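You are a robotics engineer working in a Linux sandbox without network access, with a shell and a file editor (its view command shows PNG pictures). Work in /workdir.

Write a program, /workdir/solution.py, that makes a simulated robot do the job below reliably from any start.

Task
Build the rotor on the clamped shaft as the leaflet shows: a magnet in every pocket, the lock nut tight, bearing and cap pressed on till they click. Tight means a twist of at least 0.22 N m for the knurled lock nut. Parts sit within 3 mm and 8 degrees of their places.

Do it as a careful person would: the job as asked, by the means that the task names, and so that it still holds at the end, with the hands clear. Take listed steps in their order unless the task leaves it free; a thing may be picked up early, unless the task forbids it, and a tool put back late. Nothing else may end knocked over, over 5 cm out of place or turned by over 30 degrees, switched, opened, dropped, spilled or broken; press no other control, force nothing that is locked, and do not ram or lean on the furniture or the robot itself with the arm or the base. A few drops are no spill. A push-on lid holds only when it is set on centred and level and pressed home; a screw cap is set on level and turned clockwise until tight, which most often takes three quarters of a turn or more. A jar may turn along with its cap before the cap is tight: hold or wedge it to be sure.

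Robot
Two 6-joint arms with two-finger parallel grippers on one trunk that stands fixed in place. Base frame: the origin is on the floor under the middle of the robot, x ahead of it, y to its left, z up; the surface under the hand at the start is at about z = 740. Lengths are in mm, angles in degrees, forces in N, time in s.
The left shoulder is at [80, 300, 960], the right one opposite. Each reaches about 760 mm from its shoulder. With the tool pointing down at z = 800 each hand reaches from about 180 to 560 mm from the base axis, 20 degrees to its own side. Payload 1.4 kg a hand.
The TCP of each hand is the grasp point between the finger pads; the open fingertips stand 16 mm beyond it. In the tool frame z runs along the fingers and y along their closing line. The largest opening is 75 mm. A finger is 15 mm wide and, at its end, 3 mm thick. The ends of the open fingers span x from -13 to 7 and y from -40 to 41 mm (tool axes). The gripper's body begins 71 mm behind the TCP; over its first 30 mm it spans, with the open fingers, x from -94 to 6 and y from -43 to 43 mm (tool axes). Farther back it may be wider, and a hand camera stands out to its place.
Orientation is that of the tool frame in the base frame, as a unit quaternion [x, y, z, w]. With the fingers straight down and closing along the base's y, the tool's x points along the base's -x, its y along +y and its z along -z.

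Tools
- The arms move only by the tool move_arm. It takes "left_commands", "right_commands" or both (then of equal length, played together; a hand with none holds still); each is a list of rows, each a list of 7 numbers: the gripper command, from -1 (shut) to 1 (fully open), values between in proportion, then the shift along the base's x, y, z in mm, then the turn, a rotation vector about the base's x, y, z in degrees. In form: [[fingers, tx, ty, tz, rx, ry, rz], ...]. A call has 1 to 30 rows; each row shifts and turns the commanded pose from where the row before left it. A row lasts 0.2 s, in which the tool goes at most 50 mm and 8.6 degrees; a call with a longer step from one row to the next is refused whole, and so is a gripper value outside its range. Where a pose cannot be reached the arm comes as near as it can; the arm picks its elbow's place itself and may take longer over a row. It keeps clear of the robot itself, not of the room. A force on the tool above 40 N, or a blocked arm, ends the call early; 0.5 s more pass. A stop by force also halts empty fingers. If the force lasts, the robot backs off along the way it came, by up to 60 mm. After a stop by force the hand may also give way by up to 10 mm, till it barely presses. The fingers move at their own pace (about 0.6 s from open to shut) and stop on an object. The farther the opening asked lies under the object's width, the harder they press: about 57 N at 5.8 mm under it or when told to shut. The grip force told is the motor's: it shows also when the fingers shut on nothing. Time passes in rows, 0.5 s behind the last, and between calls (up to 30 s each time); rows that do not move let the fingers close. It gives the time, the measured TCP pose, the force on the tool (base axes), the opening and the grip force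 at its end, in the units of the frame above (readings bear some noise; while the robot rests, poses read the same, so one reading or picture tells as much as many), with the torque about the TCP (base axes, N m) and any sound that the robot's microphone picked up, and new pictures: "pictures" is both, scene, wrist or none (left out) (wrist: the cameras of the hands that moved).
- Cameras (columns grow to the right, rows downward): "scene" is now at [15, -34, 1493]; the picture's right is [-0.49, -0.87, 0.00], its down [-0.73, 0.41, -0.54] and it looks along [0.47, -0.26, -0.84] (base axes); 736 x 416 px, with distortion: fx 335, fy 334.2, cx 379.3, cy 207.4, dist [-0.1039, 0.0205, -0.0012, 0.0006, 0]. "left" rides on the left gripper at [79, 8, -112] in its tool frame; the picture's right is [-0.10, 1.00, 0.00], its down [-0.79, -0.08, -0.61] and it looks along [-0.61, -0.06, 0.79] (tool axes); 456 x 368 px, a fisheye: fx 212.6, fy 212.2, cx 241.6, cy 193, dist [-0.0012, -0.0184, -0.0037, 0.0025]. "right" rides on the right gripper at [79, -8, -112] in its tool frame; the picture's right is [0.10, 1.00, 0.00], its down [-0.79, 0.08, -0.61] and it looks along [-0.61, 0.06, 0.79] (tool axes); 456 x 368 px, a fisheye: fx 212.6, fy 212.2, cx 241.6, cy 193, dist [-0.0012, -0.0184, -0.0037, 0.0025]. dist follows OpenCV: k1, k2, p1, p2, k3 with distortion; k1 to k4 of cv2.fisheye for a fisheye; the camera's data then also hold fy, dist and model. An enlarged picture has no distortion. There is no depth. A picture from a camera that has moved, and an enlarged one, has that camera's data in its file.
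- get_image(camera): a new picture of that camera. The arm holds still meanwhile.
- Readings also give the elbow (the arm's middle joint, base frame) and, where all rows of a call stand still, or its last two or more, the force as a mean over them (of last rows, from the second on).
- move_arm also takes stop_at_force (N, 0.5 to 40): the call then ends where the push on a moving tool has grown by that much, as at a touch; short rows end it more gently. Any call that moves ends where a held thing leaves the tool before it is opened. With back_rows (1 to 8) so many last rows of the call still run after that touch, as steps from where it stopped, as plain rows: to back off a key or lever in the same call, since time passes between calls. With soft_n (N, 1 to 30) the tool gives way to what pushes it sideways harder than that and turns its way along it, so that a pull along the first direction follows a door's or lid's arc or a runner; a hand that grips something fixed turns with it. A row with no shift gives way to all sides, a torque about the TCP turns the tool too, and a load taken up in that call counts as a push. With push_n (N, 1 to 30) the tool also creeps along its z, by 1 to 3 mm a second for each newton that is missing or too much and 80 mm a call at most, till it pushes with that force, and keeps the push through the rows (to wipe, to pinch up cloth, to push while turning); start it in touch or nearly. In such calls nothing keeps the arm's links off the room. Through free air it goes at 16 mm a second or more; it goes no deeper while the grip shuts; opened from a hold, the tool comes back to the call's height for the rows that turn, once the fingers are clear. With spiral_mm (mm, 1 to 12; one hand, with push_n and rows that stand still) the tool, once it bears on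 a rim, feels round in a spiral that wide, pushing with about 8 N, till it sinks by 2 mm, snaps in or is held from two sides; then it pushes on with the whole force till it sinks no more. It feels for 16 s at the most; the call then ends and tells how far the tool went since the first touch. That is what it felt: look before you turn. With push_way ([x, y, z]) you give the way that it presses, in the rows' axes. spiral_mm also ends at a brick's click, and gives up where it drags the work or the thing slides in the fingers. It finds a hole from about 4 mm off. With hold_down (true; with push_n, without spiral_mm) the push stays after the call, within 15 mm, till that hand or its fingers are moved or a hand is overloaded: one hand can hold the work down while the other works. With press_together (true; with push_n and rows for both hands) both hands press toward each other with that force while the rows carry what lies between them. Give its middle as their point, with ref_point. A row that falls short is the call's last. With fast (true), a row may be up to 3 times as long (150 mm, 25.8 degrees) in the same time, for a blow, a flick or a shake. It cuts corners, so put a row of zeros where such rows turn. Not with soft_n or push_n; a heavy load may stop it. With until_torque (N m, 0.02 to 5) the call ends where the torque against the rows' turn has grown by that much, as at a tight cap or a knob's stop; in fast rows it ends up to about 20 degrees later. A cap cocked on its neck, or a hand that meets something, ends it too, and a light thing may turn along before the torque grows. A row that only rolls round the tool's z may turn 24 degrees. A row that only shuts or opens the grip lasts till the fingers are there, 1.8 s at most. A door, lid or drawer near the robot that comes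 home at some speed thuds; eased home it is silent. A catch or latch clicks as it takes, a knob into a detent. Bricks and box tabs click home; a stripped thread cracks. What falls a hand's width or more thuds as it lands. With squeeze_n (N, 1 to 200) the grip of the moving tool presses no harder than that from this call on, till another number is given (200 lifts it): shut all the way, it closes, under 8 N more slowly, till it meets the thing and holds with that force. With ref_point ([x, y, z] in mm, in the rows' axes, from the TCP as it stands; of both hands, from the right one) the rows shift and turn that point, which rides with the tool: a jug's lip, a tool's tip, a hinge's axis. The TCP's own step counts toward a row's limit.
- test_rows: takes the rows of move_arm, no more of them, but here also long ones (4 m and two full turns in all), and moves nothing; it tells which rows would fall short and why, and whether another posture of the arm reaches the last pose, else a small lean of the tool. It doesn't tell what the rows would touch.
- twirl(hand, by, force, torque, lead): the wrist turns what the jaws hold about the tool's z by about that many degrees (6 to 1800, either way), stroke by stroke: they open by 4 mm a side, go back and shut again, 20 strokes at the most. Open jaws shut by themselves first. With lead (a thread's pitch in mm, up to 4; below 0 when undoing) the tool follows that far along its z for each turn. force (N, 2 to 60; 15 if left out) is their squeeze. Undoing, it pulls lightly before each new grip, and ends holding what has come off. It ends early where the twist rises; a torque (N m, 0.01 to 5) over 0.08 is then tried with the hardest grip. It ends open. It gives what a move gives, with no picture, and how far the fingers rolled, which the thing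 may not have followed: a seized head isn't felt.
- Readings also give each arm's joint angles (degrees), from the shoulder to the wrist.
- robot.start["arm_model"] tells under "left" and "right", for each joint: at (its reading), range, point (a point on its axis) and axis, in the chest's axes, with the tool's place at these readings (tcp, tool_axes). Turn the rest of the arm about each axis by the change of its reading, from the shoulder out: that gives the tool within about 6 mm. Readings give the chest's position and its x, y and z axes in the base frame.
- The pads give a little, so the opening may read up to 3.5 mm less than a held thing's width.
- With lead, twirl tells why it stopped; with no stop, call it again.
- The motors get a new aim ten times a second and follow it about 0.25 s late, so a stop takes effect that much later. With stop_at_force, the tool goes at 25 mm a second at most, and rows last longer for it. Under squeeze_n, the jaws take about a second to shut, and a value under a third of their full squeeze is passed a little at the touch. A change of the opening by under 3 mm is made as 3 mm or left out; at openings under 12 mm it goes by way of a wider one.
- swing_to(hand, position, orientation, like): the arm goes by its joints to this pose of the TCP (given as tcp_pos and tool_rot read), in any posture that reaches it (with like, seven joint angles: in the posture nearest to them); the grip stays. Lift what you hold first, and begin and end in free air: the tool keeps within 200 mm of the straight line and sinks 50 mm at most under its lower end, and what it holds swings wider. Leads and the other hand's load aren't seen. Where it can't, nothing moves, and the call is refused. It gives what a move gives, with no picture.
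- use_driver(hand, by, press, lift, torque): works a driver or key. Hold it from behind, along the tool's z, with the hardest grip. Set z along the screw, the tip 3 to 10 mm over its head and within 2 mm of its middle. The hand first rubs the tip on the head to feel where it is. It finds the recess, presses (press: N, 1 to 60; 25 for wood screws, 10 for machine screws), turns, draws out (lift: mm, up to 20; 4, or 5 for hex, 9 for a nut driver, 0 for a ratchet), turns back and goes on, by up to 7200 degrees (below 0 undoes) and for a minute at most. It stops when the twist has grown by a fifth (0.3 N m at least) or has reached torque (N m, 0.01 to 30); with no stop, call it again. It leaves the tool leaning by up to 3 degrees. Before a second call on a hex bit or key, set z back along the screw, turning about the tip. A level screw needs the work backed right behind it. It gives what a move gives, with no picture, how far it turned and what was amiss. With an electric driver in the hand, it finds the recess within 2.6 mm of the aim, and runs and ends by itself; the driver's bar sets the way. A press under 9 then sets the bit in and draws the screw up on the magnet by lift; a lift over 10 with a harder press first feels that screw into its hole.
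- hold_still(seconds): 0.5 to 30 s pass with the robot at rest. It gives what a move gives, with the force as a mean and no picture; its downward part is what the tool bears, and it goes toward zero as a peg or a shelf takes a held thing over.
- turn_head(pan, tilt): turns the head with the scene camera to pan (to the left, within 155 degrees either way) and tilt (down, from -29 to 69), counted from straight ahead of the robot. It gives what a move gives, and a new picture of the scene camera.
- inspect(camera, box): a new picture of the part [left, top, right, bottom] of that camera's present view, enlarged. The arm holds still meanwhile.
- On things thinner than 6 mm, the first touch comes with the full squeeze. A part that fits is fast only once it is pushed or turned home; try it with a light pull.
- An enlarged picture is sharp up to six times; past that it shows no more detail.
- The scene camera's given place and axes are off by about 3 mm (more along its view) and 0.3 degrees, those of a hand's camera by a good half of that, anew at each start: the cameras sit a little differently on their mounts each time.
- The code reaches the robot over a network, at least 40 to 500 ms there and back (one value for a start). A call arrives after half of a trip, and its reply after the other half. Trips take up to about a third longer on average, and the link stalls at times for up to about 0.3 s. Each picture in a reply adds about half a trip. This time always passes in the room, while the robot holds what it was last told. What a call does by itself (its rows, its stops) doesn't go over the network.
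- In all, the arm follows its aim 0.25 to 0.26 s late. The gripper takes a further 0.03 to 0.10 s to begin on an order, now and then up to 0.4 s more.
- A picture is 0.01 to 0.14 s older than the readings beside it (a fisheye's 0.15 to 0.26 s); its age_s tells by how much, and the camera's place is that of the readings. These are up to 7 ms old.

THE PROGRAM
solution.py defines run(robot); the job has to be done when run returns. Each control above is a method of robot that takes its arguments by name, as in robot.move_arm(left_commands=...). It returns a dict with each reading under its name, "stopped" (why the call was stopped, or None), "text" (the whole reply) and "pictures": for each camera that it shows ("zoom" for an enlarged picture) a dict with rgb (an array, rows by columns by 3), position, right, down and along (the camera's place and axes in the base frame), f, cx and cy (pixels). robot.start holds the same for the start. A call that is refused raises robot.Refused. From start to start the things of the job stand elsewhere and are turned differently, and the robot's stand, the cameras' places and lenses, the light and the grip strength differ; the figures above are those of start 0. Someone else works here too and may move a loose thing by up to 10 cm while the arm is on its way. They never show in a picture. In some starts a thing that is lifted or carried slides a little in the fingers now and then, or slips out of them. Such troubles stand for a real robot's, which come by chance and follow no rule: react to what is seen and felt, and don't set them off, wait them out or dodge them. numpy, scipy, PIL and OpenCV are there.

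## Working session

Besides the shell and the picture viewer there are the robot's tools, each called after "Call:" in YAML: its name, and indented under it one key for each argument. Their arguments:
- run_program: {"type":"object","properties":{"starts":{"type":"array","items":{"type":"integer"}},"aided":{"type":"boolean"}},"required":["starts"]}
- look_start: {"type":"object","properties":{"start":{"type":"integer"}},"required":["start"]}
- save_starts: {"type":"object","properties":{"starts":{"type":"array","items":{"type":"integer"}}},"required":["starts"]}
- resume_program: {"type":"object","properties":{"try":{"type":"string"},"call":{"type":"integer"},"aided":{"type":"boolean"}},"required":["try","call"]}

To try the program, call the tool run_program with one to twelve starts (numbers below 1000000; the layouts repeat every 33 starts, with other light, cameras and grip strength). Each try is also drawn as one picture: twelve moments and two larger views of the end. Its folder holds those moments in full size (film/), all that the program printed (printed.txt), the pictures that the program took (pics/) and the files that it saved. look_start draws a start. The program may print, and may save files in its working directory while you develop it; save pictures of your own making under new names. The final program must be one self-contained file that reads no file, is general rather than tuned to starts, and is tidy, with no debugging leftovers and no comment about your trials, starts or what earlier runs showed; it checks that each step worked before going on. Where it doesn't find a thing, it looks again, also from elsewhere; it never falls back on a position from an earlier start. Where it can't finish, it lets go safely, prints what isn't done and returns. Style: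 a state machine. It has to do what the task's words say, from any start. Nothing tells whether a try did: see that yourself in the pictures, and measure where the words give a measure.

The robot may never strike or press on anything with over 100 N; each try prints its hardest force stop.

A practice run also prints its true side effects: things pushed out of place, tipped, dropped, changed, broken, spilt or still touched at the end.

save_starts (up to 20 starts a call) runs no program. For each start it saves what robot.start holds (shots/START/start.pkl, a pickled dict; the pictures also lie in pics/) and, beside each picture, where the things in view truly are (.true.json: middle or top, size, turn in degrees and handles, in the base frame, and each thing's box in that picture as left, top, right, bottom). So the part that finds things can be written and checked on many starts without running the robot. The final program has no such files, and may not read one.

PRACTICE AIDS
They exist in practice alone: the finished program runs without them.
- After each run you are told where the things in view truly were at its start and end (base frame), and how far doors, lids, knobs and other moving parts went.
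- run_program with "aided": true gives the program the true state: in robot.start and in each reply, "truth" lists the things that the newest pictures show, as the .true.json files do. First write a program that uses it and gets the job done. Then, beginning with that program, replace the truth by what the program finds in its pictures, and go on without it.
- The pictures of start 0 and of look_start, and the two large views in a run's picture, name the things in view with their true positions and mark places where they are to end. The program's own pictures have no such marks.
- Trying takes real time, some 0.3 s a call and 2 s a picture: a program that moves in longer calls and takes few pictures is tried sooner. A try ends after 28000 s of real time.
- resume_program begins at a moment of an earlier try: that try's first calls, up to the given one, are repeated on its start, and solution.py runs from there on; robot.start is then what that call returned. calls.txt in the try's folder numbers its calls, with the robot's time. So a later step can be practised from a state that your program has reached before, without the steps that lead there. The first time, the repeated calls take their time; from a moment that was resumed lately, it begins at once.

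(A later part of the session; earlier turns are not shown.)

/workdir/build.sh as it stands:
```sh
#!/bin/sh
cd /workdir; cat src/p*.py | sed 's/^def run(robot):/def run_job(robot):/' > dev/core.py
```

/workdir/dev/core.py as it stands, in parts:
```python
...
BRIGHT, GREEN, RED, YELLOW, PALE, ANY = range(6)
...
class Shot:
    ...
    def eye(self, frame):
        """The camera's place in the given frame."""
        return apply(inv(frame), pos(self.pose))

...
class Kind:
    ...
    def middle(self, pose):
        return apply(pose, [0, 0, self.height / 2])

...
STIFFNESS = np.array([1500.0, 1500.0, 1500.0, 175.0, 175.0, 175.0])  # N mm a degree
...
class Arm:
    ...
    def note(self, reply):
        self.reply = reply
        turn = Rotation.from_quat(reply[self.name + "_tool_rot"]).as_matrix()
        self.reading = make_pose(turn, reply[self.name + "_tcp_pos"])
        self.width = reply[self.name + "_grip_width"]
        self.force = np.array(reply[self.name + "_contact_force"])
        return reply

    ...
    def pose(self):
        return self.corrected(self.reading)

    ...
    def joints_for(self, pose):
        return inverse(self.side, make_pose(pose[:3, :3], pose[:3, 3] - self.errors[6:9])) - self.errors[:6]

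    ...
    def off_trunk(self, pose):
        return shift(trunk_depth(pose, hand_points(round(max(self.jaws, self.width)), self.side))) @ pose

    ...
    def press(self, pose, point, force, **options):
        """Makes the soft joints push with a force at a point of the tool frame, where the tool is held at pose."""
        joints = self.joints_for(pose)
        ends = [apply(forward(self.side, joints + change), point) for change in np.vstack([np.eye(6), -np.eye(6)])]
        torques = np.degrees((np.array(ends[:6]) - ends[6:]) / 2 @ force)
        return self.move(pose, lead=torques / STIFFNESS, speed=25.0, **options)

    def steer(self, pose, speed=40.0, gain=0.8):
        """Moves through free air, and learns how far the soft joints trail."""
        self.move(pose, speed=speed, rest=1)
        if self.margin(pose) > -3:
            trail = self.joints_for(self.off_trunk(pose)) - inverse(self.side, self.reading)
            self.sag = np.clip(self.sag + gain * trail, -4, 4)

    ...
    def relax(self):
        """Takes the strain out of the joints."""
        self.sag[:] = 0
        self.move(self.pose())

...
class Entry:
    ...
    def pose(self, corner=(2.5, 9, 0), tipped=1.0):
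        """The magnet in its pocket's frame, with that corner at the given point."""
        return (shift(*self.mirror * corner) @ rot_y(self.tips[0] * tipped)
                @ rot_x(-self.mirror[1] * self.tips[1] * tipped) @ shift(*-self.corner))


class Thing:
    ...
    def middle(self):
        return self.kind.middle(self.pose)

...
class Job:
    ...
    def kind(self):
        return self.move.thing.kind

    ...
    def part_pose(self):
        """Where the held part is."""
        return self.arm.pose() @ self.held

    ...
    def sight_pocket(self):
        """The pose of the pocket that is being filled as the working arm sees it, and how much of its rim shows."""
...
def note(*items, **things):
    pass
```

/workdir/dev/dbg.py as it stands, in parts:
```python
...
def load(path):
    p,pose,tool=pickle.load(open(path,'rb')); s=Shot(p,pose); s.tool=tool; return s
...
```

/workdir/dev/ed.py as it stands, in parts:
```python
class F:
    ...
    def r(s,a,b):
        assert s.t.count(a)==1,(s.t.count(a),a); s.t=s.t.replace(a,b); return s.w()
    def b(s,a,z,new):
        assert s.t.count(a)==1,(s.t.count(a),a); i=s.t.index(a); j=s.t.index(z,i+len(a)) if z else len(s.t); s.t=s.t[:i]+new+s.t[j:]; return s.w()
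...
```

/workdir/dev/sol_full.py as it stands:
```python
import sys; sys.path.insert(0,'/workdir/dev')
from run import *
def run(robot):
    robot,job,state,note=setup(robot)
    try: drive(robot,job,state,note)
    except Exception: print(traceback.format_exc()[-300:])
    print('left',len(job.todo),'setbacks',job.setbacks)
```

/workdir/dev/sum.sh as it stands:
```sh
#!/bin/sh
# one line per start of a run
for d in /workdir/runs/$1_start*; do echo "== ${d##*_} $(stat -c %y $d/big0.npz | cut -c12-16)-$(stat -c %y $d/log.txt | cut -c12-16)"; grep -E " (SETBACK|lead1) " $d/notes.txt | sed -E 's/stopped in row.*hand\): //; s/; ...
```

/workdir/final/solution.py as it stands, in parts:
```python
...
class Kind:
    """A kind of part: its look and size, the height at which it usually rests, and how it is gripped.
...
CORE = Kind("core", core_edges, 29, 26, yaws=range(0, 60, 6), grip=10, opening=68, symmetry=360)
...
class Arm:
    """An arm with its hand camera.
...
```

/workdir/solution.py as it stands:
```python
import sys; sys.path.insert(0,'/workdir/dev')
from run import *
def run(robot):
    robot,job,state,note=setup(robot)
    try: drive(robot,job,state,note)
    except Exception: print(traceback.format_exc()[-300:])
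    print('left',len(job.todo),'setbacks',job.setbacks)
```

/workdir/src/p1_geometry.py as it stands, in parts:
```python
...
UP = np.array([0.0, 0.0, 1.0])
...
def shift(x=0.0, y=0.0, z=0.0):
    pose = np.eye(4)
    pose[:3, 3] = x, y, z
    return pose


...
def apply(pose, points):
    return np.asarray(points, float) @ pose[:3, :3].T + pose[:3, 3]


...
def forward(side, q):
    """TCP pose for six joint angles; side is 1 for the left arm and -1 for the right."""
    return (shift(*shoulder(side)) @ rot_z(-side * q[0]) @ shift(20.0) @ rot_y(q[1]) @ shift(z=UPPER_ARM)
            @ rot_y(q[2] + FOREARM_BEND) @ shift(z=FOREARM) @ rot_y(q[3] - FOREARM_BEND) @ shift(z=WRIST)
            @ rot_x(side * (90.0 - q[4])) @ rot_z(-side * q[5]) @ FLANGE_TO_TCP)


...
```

```bash
cd /workdir; grep -n "class Kind" -A62 src/p3_parts.py; grep -n "= Kind(" -A2 src/p3_parts.py; awk '$1>=326 && $1<=352' runs/065_start66/notes.txt | cut -c1-150; grep -E "^(33[5-9]|34[0-3]) " runs/065_start66/log.txt | cut -c1-200
```

```text
111:class Kind:
112-    """A kind of part: its look and size, the height at which it usually rests, and how it is gripped.
113-
114-    yaws are the turns that look different; a part may be put down turned by any multiple of symmetry.
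115-    grip is the height of the fingertips over its underside. tint is a channel, and the sign of its change off the part.
116-    """
117-
118-    def __init__(self, name, edges, radius, height, rest=0, yaws=(0,), grip=0, opening=75, symmetry=10, tint=(PALE, 1)):
119-        self.name, self.edges, self.radius, self.height, self.rest = name, edges, radius, height, rest
120-        self.yaws, self.grip, self.opening, self.symmetry, self.tint = yaws, grip, opening, symmetry, tint
121-        rim = ring(radius, 0, ANY, 0, 16)[:, :3]
122-        if name == "magnet":
123-            rim = np.array([[x, y, 0] for x in (-2.5, 2.5) for y in (-9, 9)])
124-        self.hull = np.vstack([rim, rim + height * UP])
125-
126-    def middle(self, pose):
127-        return apply(pose, [0, 0, self.height / 2])
128-
129-    def flipped(self, pose):
130-        return pose @ shift(z=self.height) @ rot_x(180)
131-
132-    def corners(self, pose):
133-        return apply(pose, self.hull)
134-
135-    def grounded(self, pose):
136-        return raised(pose, TABLE - self.corners(pose)[:, 2].min())
137-
138-    def squared(self, pose, within):
139-        """The pose, set level if it is within so many degrees of that, and top up if both ends are alike."""
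140-        if pose[2, 2] < 0 and self is not CAP:
141-            pose = self.flipped(pose)
142-        axes = pose[:3, :3].T if self is MAGNET else pose[:3, 2:3].T
143-        axis = max([*axes, *-axes], key=lambda axis: axis[2])
144-        angle = np.degrees(np.arccos(min(axis[2], 1.0)))
145-        return turned(pose, self.middle(pose), angle * unit(np.cross(axis, UP))) if angle < within else pose
146-
147-    def width(self, grip):
148-        """The part's width between the jaws; grip is the tool's pose in the part's frame."""
149-        return (5, 18, 26)[np.abs(grip[:3, 1]).argmax()] if self is MAGNET else round(2 * self.radius)
150-
151-
152-COLLAR = Kind("collar", collar_edges, 24, 22)
153-PLATE = Kind("plate", plate_outline, 75, 10, yaws=range(0, 180, 5))
154-TRAY = Kind("tray", tray_edges, 67, 14, yaws=range(0, 180, 4))
155-DISC = Kind("disc", disc_edges, 28.5, 5, rest=17, grip=-5.5, opening=68, tint=(YELLOW, -1))
156-CORE = Kind("core", core_edges, 29, 26, yaws=range(0, 60, 6), grip=10, opening=68, symmetry=360)
157-MAGNET = Kind("magnet", magnet_edges, 9, 26, rest=6, yaws=range(0, 180, 12), grip=14.5, opening=30, symmetry=180)
158-NUT = Kind("nut", nut_edges, 15.7, 12, grip=2.5, opening=44)
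159-BEARING = Kind("bearing", bearing_edges, 15, 9, grip=1.5, opening=42)
160-CAP = Kind("cap", cap_edges, 8, 15, grip=4, opening=28, tint=(GREEN, -1))
161-
162-
163-def candidates(shot, kind, poses, reach, blur, count=1):
164-    """The best places for a part within reach (mm) of any of the poses, as (score, pose)."""
165-    scale = shot.scale(pos(poses[0]))
166-    found = []
167-    for pose in poses:
168-        found += search(shot, kind.edges(shot.eye(pose)), pose, np.multiply(reach, scale), blur, count,
169-                        kind.radius * scale)
170-    return strongest(found, 1.6 * kind.radius)[:count]
171-
172-
173-def strongest(found, apart):
152:COLLAR = Kind("collar", collar_edges, 24, 22)
153:PLATE = Kind("plate", plate_outline, 75, 10, yaws=range(0, 180, 5))
154:TRAY = Kind("tray", tray_edges, 67, 14, yaws=range(0, 180, 4))
155:DISC = Kind("disc", disc_edges, 28.5, 5, rest=17, grip=-5.5, opening=68, tint=(YELLOW, -1))
156:CORE = Kind("core", core_edges, 29, 26, yaws=range(0, 60, 6), grip=10, opening=68, symmetry=360)
157:MAGNET = Kind("magnet", magnet_edges, 9, 26, rest=6, yaws=range(0, 180, 12), grip=14.5, opening=30, symmetry=180)
158:NUT = Kind("nut", nut_edges, 15.7, 12, grip=2.5, opening=44)
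159:BEARING = Kind("bearing", bearing_edges, 15, 9, grip=1.5, opening=42)
160:CAP = Kind("cap", cap_edges, 8, 15, grip=4, opening=28, tint=(GREEN, -1))
161-
162-
327 core 0.88 [2.5 -0.1 0.8 y1.0 t-0.3,0.0]
327 rim 55 1.00
327 == place_done 13
328 == choose 12
328 plan magnet 8.06 right [-0.0 -5.0 32.0 y-90.0 t0.0,28.6] [338.8 203.2 746.0 y8.6 t-0.0,-0.0] 2 False
328 == approach 12
331 see magnet 0.67 [-1.8 3.0 1.4 y3.4 t0.2,-0.2]
331 == pick 12
336 see magnet 0.79 [-4.9 2.9 0.2 y-5.2 t-0.1,0.2]
341 grip 21.20 [-1.7 -2.4 -5.1 y0.0 t0.0,0.0] [-0.1  0.  -1.1]
341 SETBACK the grip on the magnet missed
341 == recover 12
350 == take_stock 12
335 t780 move_ r n3 g-0.20 [-0.1, 0.1, -14.4, 0.0, 0.1, 0.1]  p[345.2, 193.7, 792.4] F[-0.3, 1.3, 0.2] T[-0.02, 0.06, 0.01] w29.6 
337 t782 move_ r n3 g-0.20 [-5.6, 1.7, -8.9, -0.6, -0.1, -4.9]  p[340.4, 191.5, 774.4] F[1.4, 2.1, -0.6] T[0.03, -0.02, 0.0] w29.6 
338 t782 move_ r n2 g-0.20 [-0.5, 3.3, 1.1, 0.1, -0.4, -0.1]  p[341.4, 198.5, 782.7] F[-1.5, -0.8, -0.4] T[0.01, -0.01, -0.01] w29.6 
339 t784 move_ r n2 g-0.20 [-1.3, -2.3, -4.3, -0.8, 0.1, -0.3]  p[340.8, 197.3, 780.8] F[-0.2, -1.6, -0.6] T[0.03, -0.01, 0.01] w29.6 
340 t784 move_ r n2 g-0.20 [-0.8, -1.3, -2.8, -0.1, 0.4, 0.1]  p[338.5, 193.2, 772.7] F[1.7, 3.8, -0.4] T[0.04, -0.01, -0.03] w29.6 
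341 t785 move_ r n1 g-1.00 [0.0, 0.0, 0.0, 0.0, 0.0, 0.0]  p[338.1, 193.3, 772.2] F[-0.1, 0.0, -1.1] T[0.0, 0.13, 0.05] w21.2 
342 t786 move_ r n1 g-1.00 [-1.4, -0.1, -0.3, 0.0, -0.2, 0.2]  p[337.7, 193.7, 772.7] F[2.6, 1.3, 1.0] T[-0.03, 0.24, 0.1] w21.2 
343 t787 move_ r n1 g-1.00 [-0.4, 0.4, 0.5, -0.0, -0.0, -0.0]  p[337.5, 193.7, 772.4] F[1.7, 0.2, -0.8] T[-0.09, 0.13, 0.05] w21.2 
```

```bash
cd /workdir/dev; cat > /tmp/e1.py <<'E'
import sys; sys.path.insert(0,'/workdir/dev')
from ed import F
f=F('p5')
f.r("""        self.sag = np.zeros(6)
        self.note(robot.start)""","""        self.sag, self.load = np.zeros(6), 0.0
        self.note(robot.start)""")
f.r("""            aim = self.joints_for(self.off_trunk(pose)) + self.sag + lead
""","""            joints = self.joints_for(self.off_trunk(pose))
            aim = joints + self.sag + lead + self.strain(joints, np.zeros(3), self.load * UP)
""")
f.b("""    def press(self, pose, point, force, **options):""","""    def steer(""",'''    def press(self, pose, point, force, **options):
        """Makes the soft joints push with a force at a point of the tool frame, where the tool is held at pose."""
        return self.move(pose, lead=self.strain(self.joints_for(pose), point, force), speed=25.0, **options)

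''')
f.r("""    def move(self, *poses, lead=0.0, **options):
        \"\"\"Runs through poses; the joints are aimed lead degrees beyond them.\"\"\"
""","""    def strain(self, joints, point, force):
        \"\"\"How far the soft joints give way while a point of the tool frame exerts a force.\"\"\"
        ends = [apply(forward(self.side, joints + change), point) for change in np.vstack([np.eye(6), -np.eye(6)])]
        return np.degrees((np.array(ends[:6]) - ends[6:]) / 2 @ force) / STIFFNESS

    def move(self, *poses, lead=0.0, **options):
        \"\"\"Runs through poses; the joints are aimed lead degrees beyond them, and beyond their sag under the load.\"\"\"
""")
f=F('p3')
f.r("""    grip is the height of the fingertips over its underside. tint is a channel, and the sign of its change off the part.
""","""    grip is the height of the fingertips over its underside. tint is a channel, and the sign of its change off the part.
    weight is in newtons.
""")
f.r("""yaws=(0,), grip=0, opening=75, symmetry=10, tint=(PALE, 1)):
        self.name, self.edges, self.radius, self.height, self.rest = name, edges, radius, height, rest
""","""yaws=(0,), grip=0, opening=75, symmetry=10, tint=(PALE, 1),
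                 weight=0.2):
        self.name, self.edges, self.radius, self.height, self.rest = name, edges, radius, height, rest
        self.weight = weight
""")
f.r("opening=68, tint=(YELLOW, -1))","opening=68, tint=(YELLOW, -1), weight=0.9)")
f.r("opening=68, symmetry=360)","opening=68, symmetry=360, weight=3.5)")
f.r("grip=2.5, opening=44)","grip=2.5, opening=44, weight=0.6)")
f.r("weight=0.2):","weight=0.0):")
f=F('p7')
f.r("""                self.lost_at, self.held = self.kind.middle(self.part_pose()), None
""","""                self.lost_at, self.held, arm.load = self.kind.middle(self.part_pose()), None, 0.0
""")
f.r("""        self.held = shift(y=np.clip(aside, -1.5, 1.5) - aside) @ held
""","""        self.held, arm.load = shift(y=np.clip(aside, -1.5, 1.5) - aside) @ held, kind.weight
""")
f.r("""        self.arm.relax()
        self.held = None
""","""        self.held, self.arm.load = None, 0.0
        self.arm.relax()
""")
f.r("""        pocket, shown = self.sight_pocket()
""","""        _, shown = self.sight_pocket()
""")
E
cat ed.py; python /tmp/e1.py; cd ..; ./build.sh; grep -n "def forward" -A22 src/p1_geometry.py
```

```text
class F:
    def __init__(s,p): s.p='/workdir/src/'+[f for f in __import__('os').listdir('/workdir/src') if f.startswith(p)][0]; s.t=open(s.p).read()
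    def r(s,a,b):
        assert s.t.count(a)==1,(s.t.count(a),a); s.t=s.t.replace(a,b); return s.w()
    def b(s,a,z,new):
        assert s.t.count(a)==1,(s.t.count(a),a); i=s.t.index(a); j=s.t.index(z,i+len(a)) if z else len(s.t); s.t=s.t[:i]+new+s.t[j:]; return s.w()
    def w(s): open(s.p,'w').write(s.t); return s
138:def forward(side, q):
139-    """TCP pose for six joint angles; side is 1 for the left arm and -1 for the right."""
140-    return (shift(*shoulder(side)) @ rot_z(-side * q[0]) @ shift(20.0) @ rot_y(q[1]) @ shift(z=UPPER_ARM)
141-            @ rot_y(q[2] + FOREARM_BEND) @ shift(z=FOREARM) @ rot_y(q[3] - FOREARM_BEND) @ shift(z=WRIST)
142-            @ rot_x(side * (90.0 - q[4])) @ rot_z(-side * q[5]) @ FLANGE_TO_TCP)
143-
144-
145-def inverse(side, pose):
146-    """Joint angles for a TCP pose; the arm is stretched out where it is too short."""
147-    x, y, z = (pose[:3, 3] - pose[:3, :3] @ FLANGE_TO_TCP[:3, 3] - shoulder(side)).tolist()
148-    pan = math.atan2(y, x)
149-    ahead = math.cos(pan) * pose[0, 2] + math.sin(pan) * pose[1, 2]
150-    aside = (math.cos(pan) * pose[1, :3] - math.sin(pan) * pose[0, :3]).tolist()
151-    pitch = math.atan2(ahead, pose[2, 2]) % math.tau
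152-    swing, roll = math.asin(min(max(aside[2], -1.0), 1.0)), math.atan2(aside[0], aside[1])
153-    out, up = math.hypot(x, y) - 20.0 - WRIST * math.sin(pitch), z - WRIST * math.cos(pitch)
154-    bend = math.acos(min(max((out ** 2 + up ** 2 - UPPER_ARM ** 2 - FOREARM ** 2) / (2 * UPPER_ARM * FOREARM), -1), 1))
155-    lift = math.atan2(out, up) - math.atan2(FOREARM * math.sin(bend), UPPER_ARM + FOREARM * math.cos(bend))
156-    elbow = bend - math.radians(FOREARM_BEND)
157-    return np.degrees([-side * pan, lift, elbow, pitch - lift - elbow, math.pi / 2 + side * swing, -side * roll])
158-
159-
```

```bash
cd /workdir
cp dev/sol_full.py solution.py; python -c "
import sys; sys.path.insert(0,'dev'); import core; print(core.CORE.weight)"; pkill -f 'free -m'; df -h /workdir | tail -1
```

```text
3.5
/dev/vda        252G  7.2G   75G   9% /
```

Call:
run_program:
  starts: [73,80,44,45,46,67,68,69]

```text
start 73: the program ran to its end; ended at 1851 s after 935 calls; force stops 0; side effects: none; picture: runs/066_start73/film.png
truly, at the start (base frame, mm): balance disc middle [416.0, -115.0, 759.0], turned -74.0 degrees; rotor core middle [557.0, 78.0, 753.0], turned 84.0 degrees; magnet block middle [476.0, 286.0, 759.0], turned -67.0 degrees; magnet block middle [493.0, 244.0, 759.0], turned -67.0 degrees; magnet block middle [511.0, 201.0, 759.0], turned -67.0 degrees; magnet block middle [529.0, 159.0, 759.0], turned -67.0 degrees; magnet block middle [526.0, 307.0, 759.0], turned -67.0 degrees; magnet block middle [544.0, 265.0, 759.0], turned -67.0 degrees; balance disc middle [442.0, -207.0, 759.0], turned -74.0 degrees; rotor core middle [592.0, -73.0, 753.0], turned -42.0 degrees; magnet block middle [562.0, 222.0, 759.0], turned -67.0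 degrees; magnet block middle [580.0, 180.0, 759.0], turned -67.0 degrees; magnet block middle [577.0, 329.0, 759.0], turned -67.0 degrees; magnet block middle [595.0, 286.0, 759.0], turned -67.0 degrees; magnet block middle [613.0, 244.0, 759.0], turned -67.0 degrees; magnet block middle [630.0, 201.0, 759.0], turned -67.0 degrees
truly, at the end (base frame, mm): balance disc middle [455.0, 70.0, 786.0], turned -168.0 degrees; rotor core middle [455.0, 70.0, 802.0], turned -93.0 degrees; magnet block middle [445.0, 91.0, 827.0], turned -155.0 degrees; magnet block middle [467.0, 89.0, 802.0], turned -34.0 degrees; magnet block middle [468.0, 88.0, 827.0], turned -36.0 degrees; magnet block middle [477.0, 69.0, 802.0], turned -93.0 degrees; balance disc middle [455.0, 70.0, 843.0], turned -92.0 degrees; rotor core middle [455.0, 70.0, 828.0], turned -96.0 degrees; magnet block middle [433.0, 72.0, 827.0], turned -96.0 degrees; magnet block middle [464.0, 50.0, 802.0], turned -154.0 degrees; magnet block middle [477.0, 68.0, 827.0], turned -94.0 degrees; magnet block middle [445.0, 90.0, 802.0], turned -153.0 degrees; magnet block middle [432.0, 71.0, 802.0], turned -94.0 degrees; knurled lock nut middle [455.0, 70.0, 852.0], turned -169.0 degrees; red-sealed bearing middle [455.0, 70.0, 866.0], turned 91.0 degrees; encoder cap middle [455.0, 70.0, 880.0], turned 139.0 degrees
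left 0 setbacks 0

start 80: the program ran to its end; ended at 1998 s after 918 calls; force stops 0; side effects: none; picture: runs/066_start80/film.png
truly, at the start (base frame, mm): balance disc middle [474.0, -272.0, 759.0], turned -103.0 degrees; rotor core middle [535.0, -18.0, 753.0], turned 0.0 degrees; magnet block middle [333.0, 241.0, 759.0], turned -70.0 degrees; magnet block middle [349.0, 198.0, 759.0], turned -70.0 degrees; magnet block middle [365.0, 155.0, 759.0], turned -70.0 degrees; magnet block middle [380.0, 112.0, 759.0], turned -70.0 degrees; magnet block middle [385.0, 260.0, 759.0], turned -70.0 degrees; magnet block middle [401.0, 217.0, 759.0], turned -70.0 degrees; balance disc middle [452.0, -364.0, 759.0], turned -103.0 degrees; rotor core middle [313.0, -73.0, 753.0], turned -149.0 degrees; magnet block middle [416.0, 174.0, 759.0], turned -70.0 degrees; magnet block middle [432.0, 130.0, 759.0], turned -70.0 degrees; magnet block middle [437.0, 279.0, 759.0], turned -70.0 degrees; magnet block middle [452.0, 236.0, 759.0], turned -70.0 degrees; magnet block middle [468.0, 193.0, 759.0], turned -70.0 degrees; magnet block middle [484.0, 149.0, 759.0], turned -70.0 degrees
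truly, at the end (base frame, mm): balance disc middle [454.0, -30.0, 843.0], turned -54.0 degrees; rotor core middle [455.0, -30.0, 802.0], turned -90.0 degrees; magnet block middle [444.0, -11.0, 802.0], turned -150.0 degrees; magnet block middle [445.0, -50.0, 827.0], turned -27.0 degrees; magnet block middle [466.0, -11.0, 802.0], turned -30.0 degrees; magnet block middle [477.0, -30.0, 802.0], turned -90.0 degrees; magnet block middle [432.0, -31.0, 827.0], turned -89.0 degrees; magnet block middle [477.0, -29.0, 827.0], turned -87.0 degrees; balance disc middle [455.0, -30.0, 786.0], turned -34.0 degrees; rotor core middle [455.0, -30.0, 828.0], turned -88.0 degrees; magnet block middle [466.0, -50.0, 802.0], turned 30.0 degrees; magnet block middle [465.0, -10.0, 827.0], turned -28.0 degrees; magnet block middle [443.0, -11.0, 827.0], turned -148.0 degrees; magnet block middle [466.0, -49.0, 827.0], turned -149.0 degrees; magnet block middle [432.0, -30.0, 802.0], turned -90.0 degrees; magnet block middle [444.0, -50.0, 802.0], turned -30.0 degrees
left 0 setbacks 0

start 44: the program ran to its end; ended at 1782 s after 901 calls; force stops 0; side effects: none; picture: runs/066_start44/film.png
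truly, at the start (base frame, mm): balance disc middle [515.0, -289.0, 759.0], turned -81.0 degrees; rotor core middle [537.0, -117.0, 753.0], turned 76.0 degrees; magnet block middle [245.0, 64.0, 759.0], turned -52.0 degrees; magnet block middle [273.0, 28.0, 759.0], turned -52.0 degrees; magnet block middle [302.0, -8.0, 759.0], turned -52.0 degrees; magnet block middle [330.0, -44.0, 759.0], turned -52.0 degrees; magnet block middle [288.0, 98.0, 759.0], turned -52.0 degrees; magnet block middle [316.0, 62.0, 759.0], turned -52.0 degrees; balance disc middle [530.0, -383.0, 759.0], turned -81.0 degrees; rotor core middle [534.0, -630.0, 753.0], turned 65.0 degrees; magnet block middle [345.0, 26.0, 759.0], turned -52.0 degrees; magnet block middle [373.0, -10.0, 759.0], turned -52.0 degrees; magnet block middle [331.0, 132.0, 759.0], turned -52.0 degrees; magnet block middle [359.0, 96.0, 759.0], turned -52.0 degrees; magnet block middle [388.0, 60.0, 759.0], turned -52.0 degrees; magnet block middle [416.0, 24.0, 759.0], turned -52.0 degrees
truly, at the end (base frame, mm): balance disc middle [405.0, -130.0, 786.0], turned -146.0 degrees; rotor core middle [405.0, -130.0, 802.0], turned -84.0 degrees; magnet block middle [418.0, -149.0, 802.0], turned -145.0 degrees; magnet block middle [427.0, -129.0, 827.0], turned -88.0 degrees; magnet block middle [427.0, -128.0, 802.0], turned -85.0 degrees; magnet block middle [395.0, -151.0, 802.0], turned -25.0 degrees; magnet block middle [395.0, -150.0, 827.0], turned -28.0 degrees; magnet block middle [392.0, -112.0, 802.0], turned 36.0 degrees; balance disc middle [405.0, -130.0, 843.0], turned -151.0 degrees; rotor core middle [405.0, -130.0, 828.0], turned -87.0 degrees; magnet block middle [382.0, -133.0, 802.0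], turned -85.0 degrees; magnet block middle [414.0, -110.0, 802.0], turned -25.0 degrees; magnet block middle [417.0, -149.0, 827.0], turned -149.0 degrees; magnet block middle [393.0, -112.0, 828.0], turned 32.0 degrees; magnet block middle [415.0, -110.0, 828.0], turned -29.0 degrees; magnet block middle [383.0, -131.0, 827.0], turned -89.0 degrees
left 0 setbacks 0

start 45: the program ran to its end; ended at 2251 s after 1006 calls; force stops 0; side effects: none; picture: runs/066_start45/film.png
truly, at the start (base frame, mm): balance disc middle [498.0, -272.0, 759.0], turned -86.0 degrees; rotor core middle [604.0, -320.0, 753.0], turned -128.0 degrees; magnet block middle [452.0, 252.0, 759.0], turned -111.0 degrees; magnet block middle [436.0, 209.0, 759.0], turned -111.0 degrees; magnet block middle [420.0, 166.0, 759.0], turned -111.0 degrees; magnet block middle [404.0, 123.0, 759.0], turned -111.0 degrees; magnet block middle [504.0, 233.0, 759.0], turned -111.0 degrees; magnet block middle [488.0, 190.0, 759.0], turned -111.0 degrees; balance disc middle [504.0, -367.0, 759.0], turned -86.0 degrees; rotor core middle [548.0, -67.0, 753.0], turned 117.0 degrees; magnet block middle [472.0, 147.0, 759.0], turned -111.0 degrees; magnet block middle [455.0, 104.0, 759.0], turned -111.0 degrees; magnet block middle [555.0, 214.0, 759.0], turned -111.0 degrees; magnet block middle [539.0, 171.0, 759.0], turned -111.0 degrees; magnet block middle [523.0, 127.0, 759.0], turned -111.0 degrees; magnet block middle [507.0, 84.0, 759.0], turned -111.0 degrees
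truly, at the end (base frame, mm): balance disc middle [455.0, -80.0, 786.0], turned -130.0 degrees; rotor core middle [455.0, -80.0, 802.0], turned -96.0 degrees; magnet block middle [465.0, -60.0, 828.0], turned 152.0 degrees; magnet block middle [445.0, -60.0, 802.0], turned -155.0 degrees; magnet block middle [477.0, -83.0, 802.0], turned -96.0 degrees; magnet block middle [467.0, -99.0, 828.0], turned -148.0 degrees; magnet block middle [441.0, -98.0, 802.0], turned 144.0 degrees; balance disc middle [455.0, -80.0, 843.0], turned 93.0 degrees; rotor core middle [455.0, -80.0, 828.0], turned -88.0 degrees; magnet block middle [468.0, -62.0, 802.0], turned 144.0 degrees; magnet block middle [444.0, -100.0, 828.0], turned 152.0 degrees; magnet block middle [432.0, -81.0, 828.0], turned -89.0 degrees; magnet block middle [443.0, -61.0, 828.0], turned -149.0 degrees; magnet block middle [433.0, -78.0, 802.0], turned -95.0 degrees; knurled lock nut middle [455.0, -80.0, 852.0], turned 157.0 degrees; red-sealed bearing middle [455.0, -80.0, 866.0], turned -43.0 degrees
left 0 setbacks 0

start 46: the program ran to its end; ended at 1727 s after 934 calls; force stops 0; side effects: none; picture: runs/066_start46/film.png
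truly, at the start (base frame, mm): balance disc middle [510.0, -257.0, 759.0], turned -96.0 degrees; rotor core middle [512.0, -559.0, 753.0], turned 130.0 degrees; magnet block middle [345.0, 177.0, 759.0], turned -82.0 degrees; magnet block middle [351.0, 132.0, 759.0], turned -82.0 degrees; magnet block middle [357.0, 86.0, 759.0], turned -82.0 degrees; magnet block middle [363.0, 41.0, 759.0], turned -82.0 degrees; magnet block middle [399.0, 185.0, 759.0], turned -82.0 degrees; magnet block middle [406.0, 139.0, 759.0], turned -82.0 degrees; balance disc middle [500.0, -352.0, 759.0], turned -96.0 degrees; rotor core middle [612.0, -311.0, 753.0], turned -13.0 degrees; magnet block middle [412.0, 93.0, 759.0], turned -82.0 degrees; magnet block middle [418.0, 48.0, 759.0], turned -82.0 degrees; magnet block middle [454.0, 192.0, 759.0], turned -82.0 degrees; magnet block middle [460.0, 146.0, 759.0], turned -82.0 degrees; magnet block middle [466.0, 101.0, 759.0], turned -82.0 degrees; magnet block middle [472.0, 55.0, 759.0], turned -82.0 degrees
truly, at the end (base frame, mm): balance disc middle [455.0, -80.0, 786.0], turned -112.0 degrees; rotor core middle [455.0, -80.0, 802.0], turned -86.0 degrees; magnet block middle [444.0, -100.0, 827.0], turned -29.0 degrees; magnet block middle [477.0, -79.0, 802.0], turned -87.0 degrees; magnet block middle [467.0, -99.0, 802.0], turned -147.0 degrees; magnet block middle [443.0, -61.0, 802.0], turned 33.0 degrees; magnet block middle [443.0, -61.0, 827.0], turned -149.0 degrees; magnet block middle [445.0, -100.0, 802.0], turned -26.0 degrees; balance disc middle [455.0, -80.0, 843.0], turned -86.0 degrees; rotor core middle [455.0, -80.0, 828.0], turned -88.0 degrees; magnet block middle [465.0, -60.0, 802.0],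 turned -27.0 degrees; magnet block middle [466.0, -99.0, 827.0], turned -149.0 degrees; magnet block middle [432.0, -82.0, 802.0], turned -86.0 degrees; magnet block middle [433.0, -81.0, 827.0], turned -89.0 degrees; magnet block middle [465.0, -60.0, 827.0], turned -29.0 degrees; magnet block middle [477.0, -80.0, 827.0], turned -89.0 degrees
left 0 setbacks 0

start 67: the program ran to its end; ended at 1858 s after 906 calls; force stops 0; side effects: none; picture: runs/066_start67/film.png
truly, at the start (base frame, mm): balance disc middle [495.0, -304.0, 759.0], turned -88.0 degrees; rotor core middle [244.0, -306.0, 753.0], turned -48.0 degrees; magnet block middle [397.0, 166.0, 759.0], turned -82.0 degrees; magnet block middle [403.0, 120.0, 759.0], turned -82.0 degrees; magnet block middle [409.0, 75.0, 759.0], turned -82.0 degrees; magnet block middle [415.0, 29.0, 759.0], turned -82.0 degrees; magnet block middle [451.0, 173.0, 759.0], turned -82.0 degrees; magnet block middle [457.0, 127.0, 759.0], turned -82.0 degrees; balance disc middle [498.0, -399.0, 759.0], turned -88.0 degrees; rotor core middle [365.0, -306.0, 757.0], turned -72.0 degrees; magnet block middle [463.0, 82.0, 759.0], turned -82.0 degrees; magnet block middle [469.0, 36.0, 759.0], turned -82.0 degrees; magnet block middle [506.0, 180.0, 759.0], turned -82.0 degrees; magnet block middle [512.0, 135.0, 759.0], turned -82.0 degrees; magnet block middle [518.0, 89.0, 759.0], turned -82.0 degrees; magnet block middle [524.0, 44.0, 759.0], turned -82.0 degrees
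truly, at the end (base frame, mm): balance disc middle [405.0, -130.0, 786.0], turned -106.0 degrees; rotor core middle [405.0, -130.0, 802.0], turned -87.0 degrees; magnet block middle [395.0, -150.0, 827.0], turned -27.0 degrees; magnet block middle [415.0, -110.0, 827.0], turned -28.0 degrees; magnet block middle [427.0, -129.0, 802.0], turned -89.0 degrees; magnet block middle [417.0, -149.0, 802.0], turned -148.0 degrees; magnet block middle [383.0, -131.0, 827.0], turned -87.0 degrees; magnet block middle [395.0, -150.0, 802.0], turned -28.0 degrees; balance disc middle [405.0, -130.0, 843.0], turned -108.0 degrees; rotor core middle [405.0, -130.0, 828.0], turned -87.0 degrees; magnet block middle [427.0, -129.0, 827.0], turned -88.0 degrees; magnet block middle [415.0, -110.0, 802.0], turned -28.0 degrees; magnet block middle [393.0, -111.0, 802.0], turned -147.0 degrees; magnet block middle [393.0, -111.0, 827.0], turned -148.0 degrees; magnet block middle [417.0, -149.0, 827.0], turned -147.0 degrees; knurled lock nut middle [405.0, -130.0, 852.0], turned 30.0 degrees
left 0 setbacks 0

start 68: the program ran to its end; ended at 2533 s after 1026 calls; force stops 0; side effects: none; picture: runs/066_start68/film.png
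truly, at the start (base frame, mm): balance disc middle [521.0, -217.0, 759.0], turned -90.0 degrees; rotor core middle [263.0, -183.0, 753.0], turned -12.0 degrees; magnet block middle [489.0, 313.0, 759.0], turned -118.0 degrees; magnet block middle [468.0, 272.0, 759.0], turned -118.0 degrees; magnet block middle [447.0, 231.0, 759.0], turned -118.0 degrees; magnet block middle [425.0, 190.0, 759.0], turned -118.0 degrees; magnet block middle [538.0, 287.0, 759.0], turned -118.0 degrees; magnet block middle [517.0, 246.0, 759.0], turned -118.0 degrees; balance disc middle [521.0, -312.0, 759.0], turned -90.0 degrees; rotor core middle [627.0, -414.0, 753.0], turned 53.0 degrees; magnet block middle [495.0, 206.0, 759.0], turned -118.0 degrees; magnet block middle [474.0, 165.0, 759.0], turned -118.0 degrees; magnet block middle [587.0, 262.0, 759.0], turned -118.0 degrees; magnet block middle [565.0, 221.0, 759.0], turned -118.0 degrees; magnet block middle [544.0, 180.0, 759.0], turned -118.0 degrees; magnet block middle [523.0, 139.0, 759.0], turned -118.0 degrees
truly, at the end (base frame, mm): balance disc middle [455.0, -30.0, 786.0], turned -100.0 degrees; rotor core middle [455.0, -30.0, 828.0], turned -91.0 degrees; magnet block middle [433.0, -29.0, 827.0], turned -90.0 degrees; magnet block middle [467.0, -11.0, 802.0], turned 150.0 degrees; magnet block middle [444.0, -10.0, 827.0], turned -151.0 degrees; magnet block middle [466.0, -50.0, 827.0], turned -151.0 degrees; magnet block middle [444.0, -49.0, 802.0], turned 149.0 degrees; magnet block middle [466.0, -50.0, 802.0], turned 29.0 degrees; balance disc middle [455.0, -30.0, 843.0], turned -100.0 degrees; rotor core middle [455.0, -30.0, 802.0], turned -91.0 degrees; magnet block middle [477.0,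 -30.0, 802.0], turned 89.0 degrees; magnet block middle [477.0, -30.0, 827.0], turned -90.0 degrees; magnet block middle [445.0, -10.0, 802.0], turned -150.0 degrees; magnet block middle [444.0, -49.0, 827.0], turned 149.0 degrees; magnet block middle [466.0, -11.0, 827.0], turned 149.0 degrees; knurled lock nut middle [455.0, -30.0, 852.0], turned 26.0 degrees
left 0 setbacks 0

start 69: the program ran to its end; ended at 2214 s after 971 calls; force stops 0; side effects: none; picture: runs/066_start69/film.png
truly, at the start (base frame, mm): balance disc middle [521.0, -317.0, 759.0], turned -90.0 degrees; rotor core middle [260.0, -381.0, 753.0], turned -82.0 degrees; magnet block middle [347.0, 132.0, 759.0], turned -112.0 degrees; magnet block middle [330.0, 89.0, 759.0], turned -112.0 degrees; magnet block middle [313.0, 46.0, 759.0], turned -112.0 degrees; magnet block middle [295.0, 4.0, 759.0], turned -112.0 degrees; magnet block middle [398.0, 111.0, 759.0], turned -112.0 degrees; magnet block middle [381.0, 68.0, 759.0], turned -112.0 degrees; balance disc middle [521.0, -412.0, 759.0], turned -90.0 degrees; rotor core middle [706.0, -489.0, 753.0], turned 143.0 degrees; magnet block middle [364.0, 26.0, 759.0], turned -112.0 degrees; magnet block middle [346.0, -17.0, 759.0], turned -112.0 degrees; magnet block middle [449.0, 91.0, 759.0], turned -112.0 degrees; magnet block middle [432.0, 48.0, 759.0], turned -112.0 degrees; magnet block middle [415.0, 5.0, 759.0], turned -112.0 degrees; magnet block middle [397.0, -38.0, 759.0], turned -112.0 degrees
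truly, at the end (base frame, mm): balance disc middle [455.0, -130.0, 786.0], turned -138.0 degrees; rotor core middle [455.0, -130.0, 802.0], turned -88.0 degrees; magnet block middle [477.0, -130.0, 827.0], turned -90.0 degrees; magnet block middle [466.0, -149.0, 827.0], turned -150.0 degrees; magnet block middle [443.0, -111.0, 827.0], turned 31.0 degrees; magnet block middle [444.0, -150.0, 827.0], turned -30.0 degrees; magnet block middle [445.0, -150.0, 802.0], turned -28.0 degrees; magnet block middle [465.0, -111.0, 802.0], turned -28.0 degrees; balance disc middle [454.0, -130.0, 843.0], turned -143.0 degrees; rotor core middle [455.0, -130.0, 828.0], turned -88.0 degrees; magnet block middle [467.0, -149.0, 802.0], turned -148.0 degrees; magnet block middle [477.0, -129.0, 802.0], turned -89.0 degrees; magnet block middle [432.0, -131.0, 827.0], turned -88.0 degrees; magnet block middle [466.0, -111.0, 827.0], turned -30.0 degrees; magnet block middle [432.0, -131.0, 802.0], turned -88.0 degrees; magnet block middle [443.0, -111.0, 802.0], turned 31.0 degrees
left 0 setbacks 0
```

```bash
cd /workdir; dev/sum.sh 066 10
```

```text
== start44 02:29-03:13
82 the disc does not lie in its place
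108 lead1 disc 0.66 [405 -132 785 y-180 t1,2]
== start45 02:29-03:23
405 the magnet does not go into its pocket
== start46 02:29-03:15
830 the right arm was stopped: the held thing left the tool
== start67 02:29-03:14
== start68 02:29-03:26
394 the right arm was stopped: the held thing left the tool
419 lead1 core 1.00 [257 -185 742 y18 t0,0]
== start69 02:29-03:26
403 the core is not where it was
428 lead1 core 1.00 [233 -83 740 y7 t-0,0]
== start73 02:29-03:15
873 the bearing does not go onto the shaft
== start80 02:29-03:17
863 the cap is not where it was
885 lead1 cap 0.96 [560 -149 739 y0 t0,1]
```

```bash
cd /workdir; w(){ awk -v a=$2 -v b=$3 '$1>=a && $1<=b' runs/066_start$1/notes.txt | cut -c1-130; echo; }; w 44 64 84; w 46 824 860; w 73 836 905 | grep -v " rub [1-6] "
```

```text
64 held 0.91 [-0.2 -0.7 1.0 y-0.0 t0.2,0.2]
64 carry 0.00 None 110
64 == slide_on 19
67 held 0.93 [-0.2 0.2 -0.4 y0.0 t0.0,-0.3]
68 plate 0.94 [0.8 0.6 0.2 y0.0 t0.0,-0.0]
72 over [0.4 0.6 111.3 y-0.1 t0.2,-0.0]
73 touch 104.50 [0.2 0.1 103.1 y-0.0 t0.0,0.1] [-1.1  0.6  2.6]
74 rub 0 6 [1.4 -0.2 96.4 y3.2 t-1.7,-0.4] [-1.6 -0.3 -2.4]
75 low [2.2 -0.8 65.7 y0.5 t-0.6,0.3]
77 == check_seat 19
81 plate 0.93 [1.5 0.7 0.3 y0.0 t0.1,0.0]
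82 seated disc 0.43 [0.1 -0.7 1.6 y0.0 t0.5,-0.5]
82 SETBACK the disc does not lie in its place
82 == recover 19

830 SETBACK the right arm was stopped: stopped in row 4 (right hand): the held thing left the tool; the commanded pose is now the 
830 == recover 3
834 == regain_nut 3
838 == run_down 3
843 stroke 20 25 865.54 True
845 == tighten 3
856 twists [0.   0.05 0.23 0.27 0.38 0.46 0.59 0.73]
858 == check_seat 3

838 see bearing 0.95 [0.3 1.3 -0.2 y-0.3 t0.1,-0.0]
841 grip 28.50 [0.4 -0.9 -0.3 y0.0 t0.0,0.0] [-0.4  1.   0.5]
843 == carry 2
844 held 0.93 [0.4 0.0 0.4 y-0.0 t-0.6,-0.4]
844 carry 0.00 None 290
844 == press_on 2
847 held 0.89 [0.1 -0.0 0.2 y-0.0 t0.2,0.1]
848 plate 0.75 [-0.8 -1.2 0.8 y-0.2 t0.0,-0.0]
849 seated nut 0.84 [0.6 0.5 0.0 y-0.0 t-0.0,-0.0]
853 touch 132.50 [-0.2 -1.0 133.0 y0.2 t0.4,0.2] [-2.  -1.2  0.6]
854 rub 0 6 [-0.3 2.3 131.8 y2.7 t0.9,0.7] [-2.6 -1.4 -1.5]
855 rub 0 9 [0.1 2.8 131.7 y4.1 t0.6,1.0] [0.4 2.  0.3]
872 rub 7 6 [-0.6 0.9 133.4 y-2.5 t0.7,0.9] [3.  3.  1.8]
873 rub 7 9 [0.0 3.0 133.3 y-4.1 t0.9,1.2] [2.7 2.1 2.1]
873 SETBACK the bearing does not go onto the shaft
873 == recover 2
877 == carry 2
878 held 0.89 [-0.3 -0.1 -0.3 y0.0 t0.0,-0.1]
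878 carry 0.00 None 20
878 == press_on 2
881 held 0.86 [0.2 0.2 0.2 y-0.0 t-0.0,-0.1]
882 plate 0.78 [-1.0 -0.8 0.8 y-0.2 t-0.0,0.1]
883 seated nut 0.84 [0.4 0.8 0.0 y-0.0 t-0.0,-0.0]
887 touch 132.50 [0.8 1.2 128.3 y0.0 t-0.0,0.2] [4.8 3.7 1.3]
888 press 4 [1.5 0.7 122.4 y0.1 t-0.2,-0.1] [-0.2 -0.8  4.4] None
889 press 8 [2.2 1.0 121.3 y0.2 t-0.4,-0.2] [-3.9 -3.4  5.9] None
890 press 12 [1.9 1.9 120.9 y-0.0 t-0.7,-0.2] [-1.  -0.6  9.8] None
891 press 16 [2.6 2.9 119.7 y0.1 t-0.7,-0.4] [-2.3 -1.6 13.4] None
892 press 20 [3.4 3.5 119.3 y0.1 t-0.8,-0.6] [-1.   0.8 17.4] None
893 press 24 [3.9 4.6 117.3 y-0.0 t-1.1,-0.9] [-2.6 -1.  20.1] snap
894 eased [1.9 -0.4 122.4 y0.1 t-0.4,-0.0] [4.8 4.  1.2]
896 == check_seat 2
899 plate 0.78 [-1.0 -1.0 0.5 y-0.2 t-0.1,-0.0]
900 seated bearing 0.84 [0.6 0.4 0.6 y-0.0 t0.5,0.6]
900 == place_done 2
901 == choose 1
901 plan cap 1.25 right [-4.2 0.0 21.7 y180.0 t24.2,0.0] [498.3 -435.4 740.0 y0.0 t-0.1,0.2] None False
901 == approach 1
904 see cap 1.00 [-1.0 0.7 -1.9 y-0.0 t-0.1,0.1]
904 == pick 1
```

```bash
cd /workdir; w(){ awk -v a=$2 -v b=$3 '$1>=a && $1<=b' runs/066_start$1/notes.txt | cut -c1-130; echo; }; w 45 368 440 | grep -v "==" | head -60
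```

```text
370 see magnet 0.82 [-12.7 -0.1 -6.2 y-1.4 t-0.0,-0.1]
375 see magnet 0.67 [-1.6 0.9 -0.1 y10.4 t0.0,-0.1]
378 grip 17.20 [0.7 0.6 0.5 y0.0 t0.0,0.0] [0.7 0.2 2.5]
381 held 0.73 [5.7 -0.2 3.4 y0.4 t-1.1,-1.2]
381 carry 3.14 3 0
384 held 0.50 [-2.6 0.1 3.2 y-1.2 t-2.0,-0.3]
385 core 0.86 [0.8 -0.8 0.2 y-4.6 t0.1,-0.0]
389 over [0.84 5.43 3.99] 3 right 18 8.92 -1
390 push [2.75 4.22 1.96]
391 push [ 4.92  9.25 -3.33] [-5.29 -2.74  0.22]
392 push [10.09 12.9  -7.82] [1.29 1.41 0.5 ]
395 held 0.67 [0.2 -0.1 0.0 y-0.7 t-1.2,0.1]
396 core 0.88 [1.3 -2.2 0.2 y-4.4 t0.1,0.1]
400 over [-1.15  6.01  0.33] 3 right 18 7.77 -1
401 push [ 0.91  5.97 -0.72]
402 push [ 5.52  9.36 -8.6 ] [-0.55 -0.64 -0.1 ]
403 push [ 8.26 11.56 -9.66] [-0.69  1.25  2.6 ]
404 push [ 9.78 12.71 -9.51] [4.27 4.55 3.78]
405 SETBACK the magnet does not go into its pocket
410 held 0.77 [-3.2 0.0 1.5 y-1.0 t-1.9,0.6]
410 carry inf 3 0
415 down [260.7 -19.7 738.3 y60.1 t-0.0,0.0] 738.33
419 plan magnet 9.25 right [0.0 5.7 31.7 y90.0 t-0.0,-32.9] [417.9 169.6 746.0 y159.4 t-0.0,0.0] 3 False
421 see magnet 1.00 [-0.1 1.3 4.2 y-0.2 t-0.1,0.3]
426 see magnet 0.82 [2.4 1.6 0.8 y-0.1 t-0.2,-0.7]
429 grip 3.60 [-0.5 0.5 -0.2 y0.0 t0.0,0.0] [ 0.1 -0.3 -0.3]
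432 held 1.00 [-0.7 -0.1 -1.3 y-0.2 t0.0,-1.1]
432 carry 2.58 3 180
435 held 1.00 [-0.0 -0.7 0.3 y0.4 t-0.2,0.4]
436 core 0.88 [1.8 -0.6 -0.5 y-5.7 t-0.1,0.2]
440 over [-0.62  6.02  0.65] 3 right 5 36.18 -1
```

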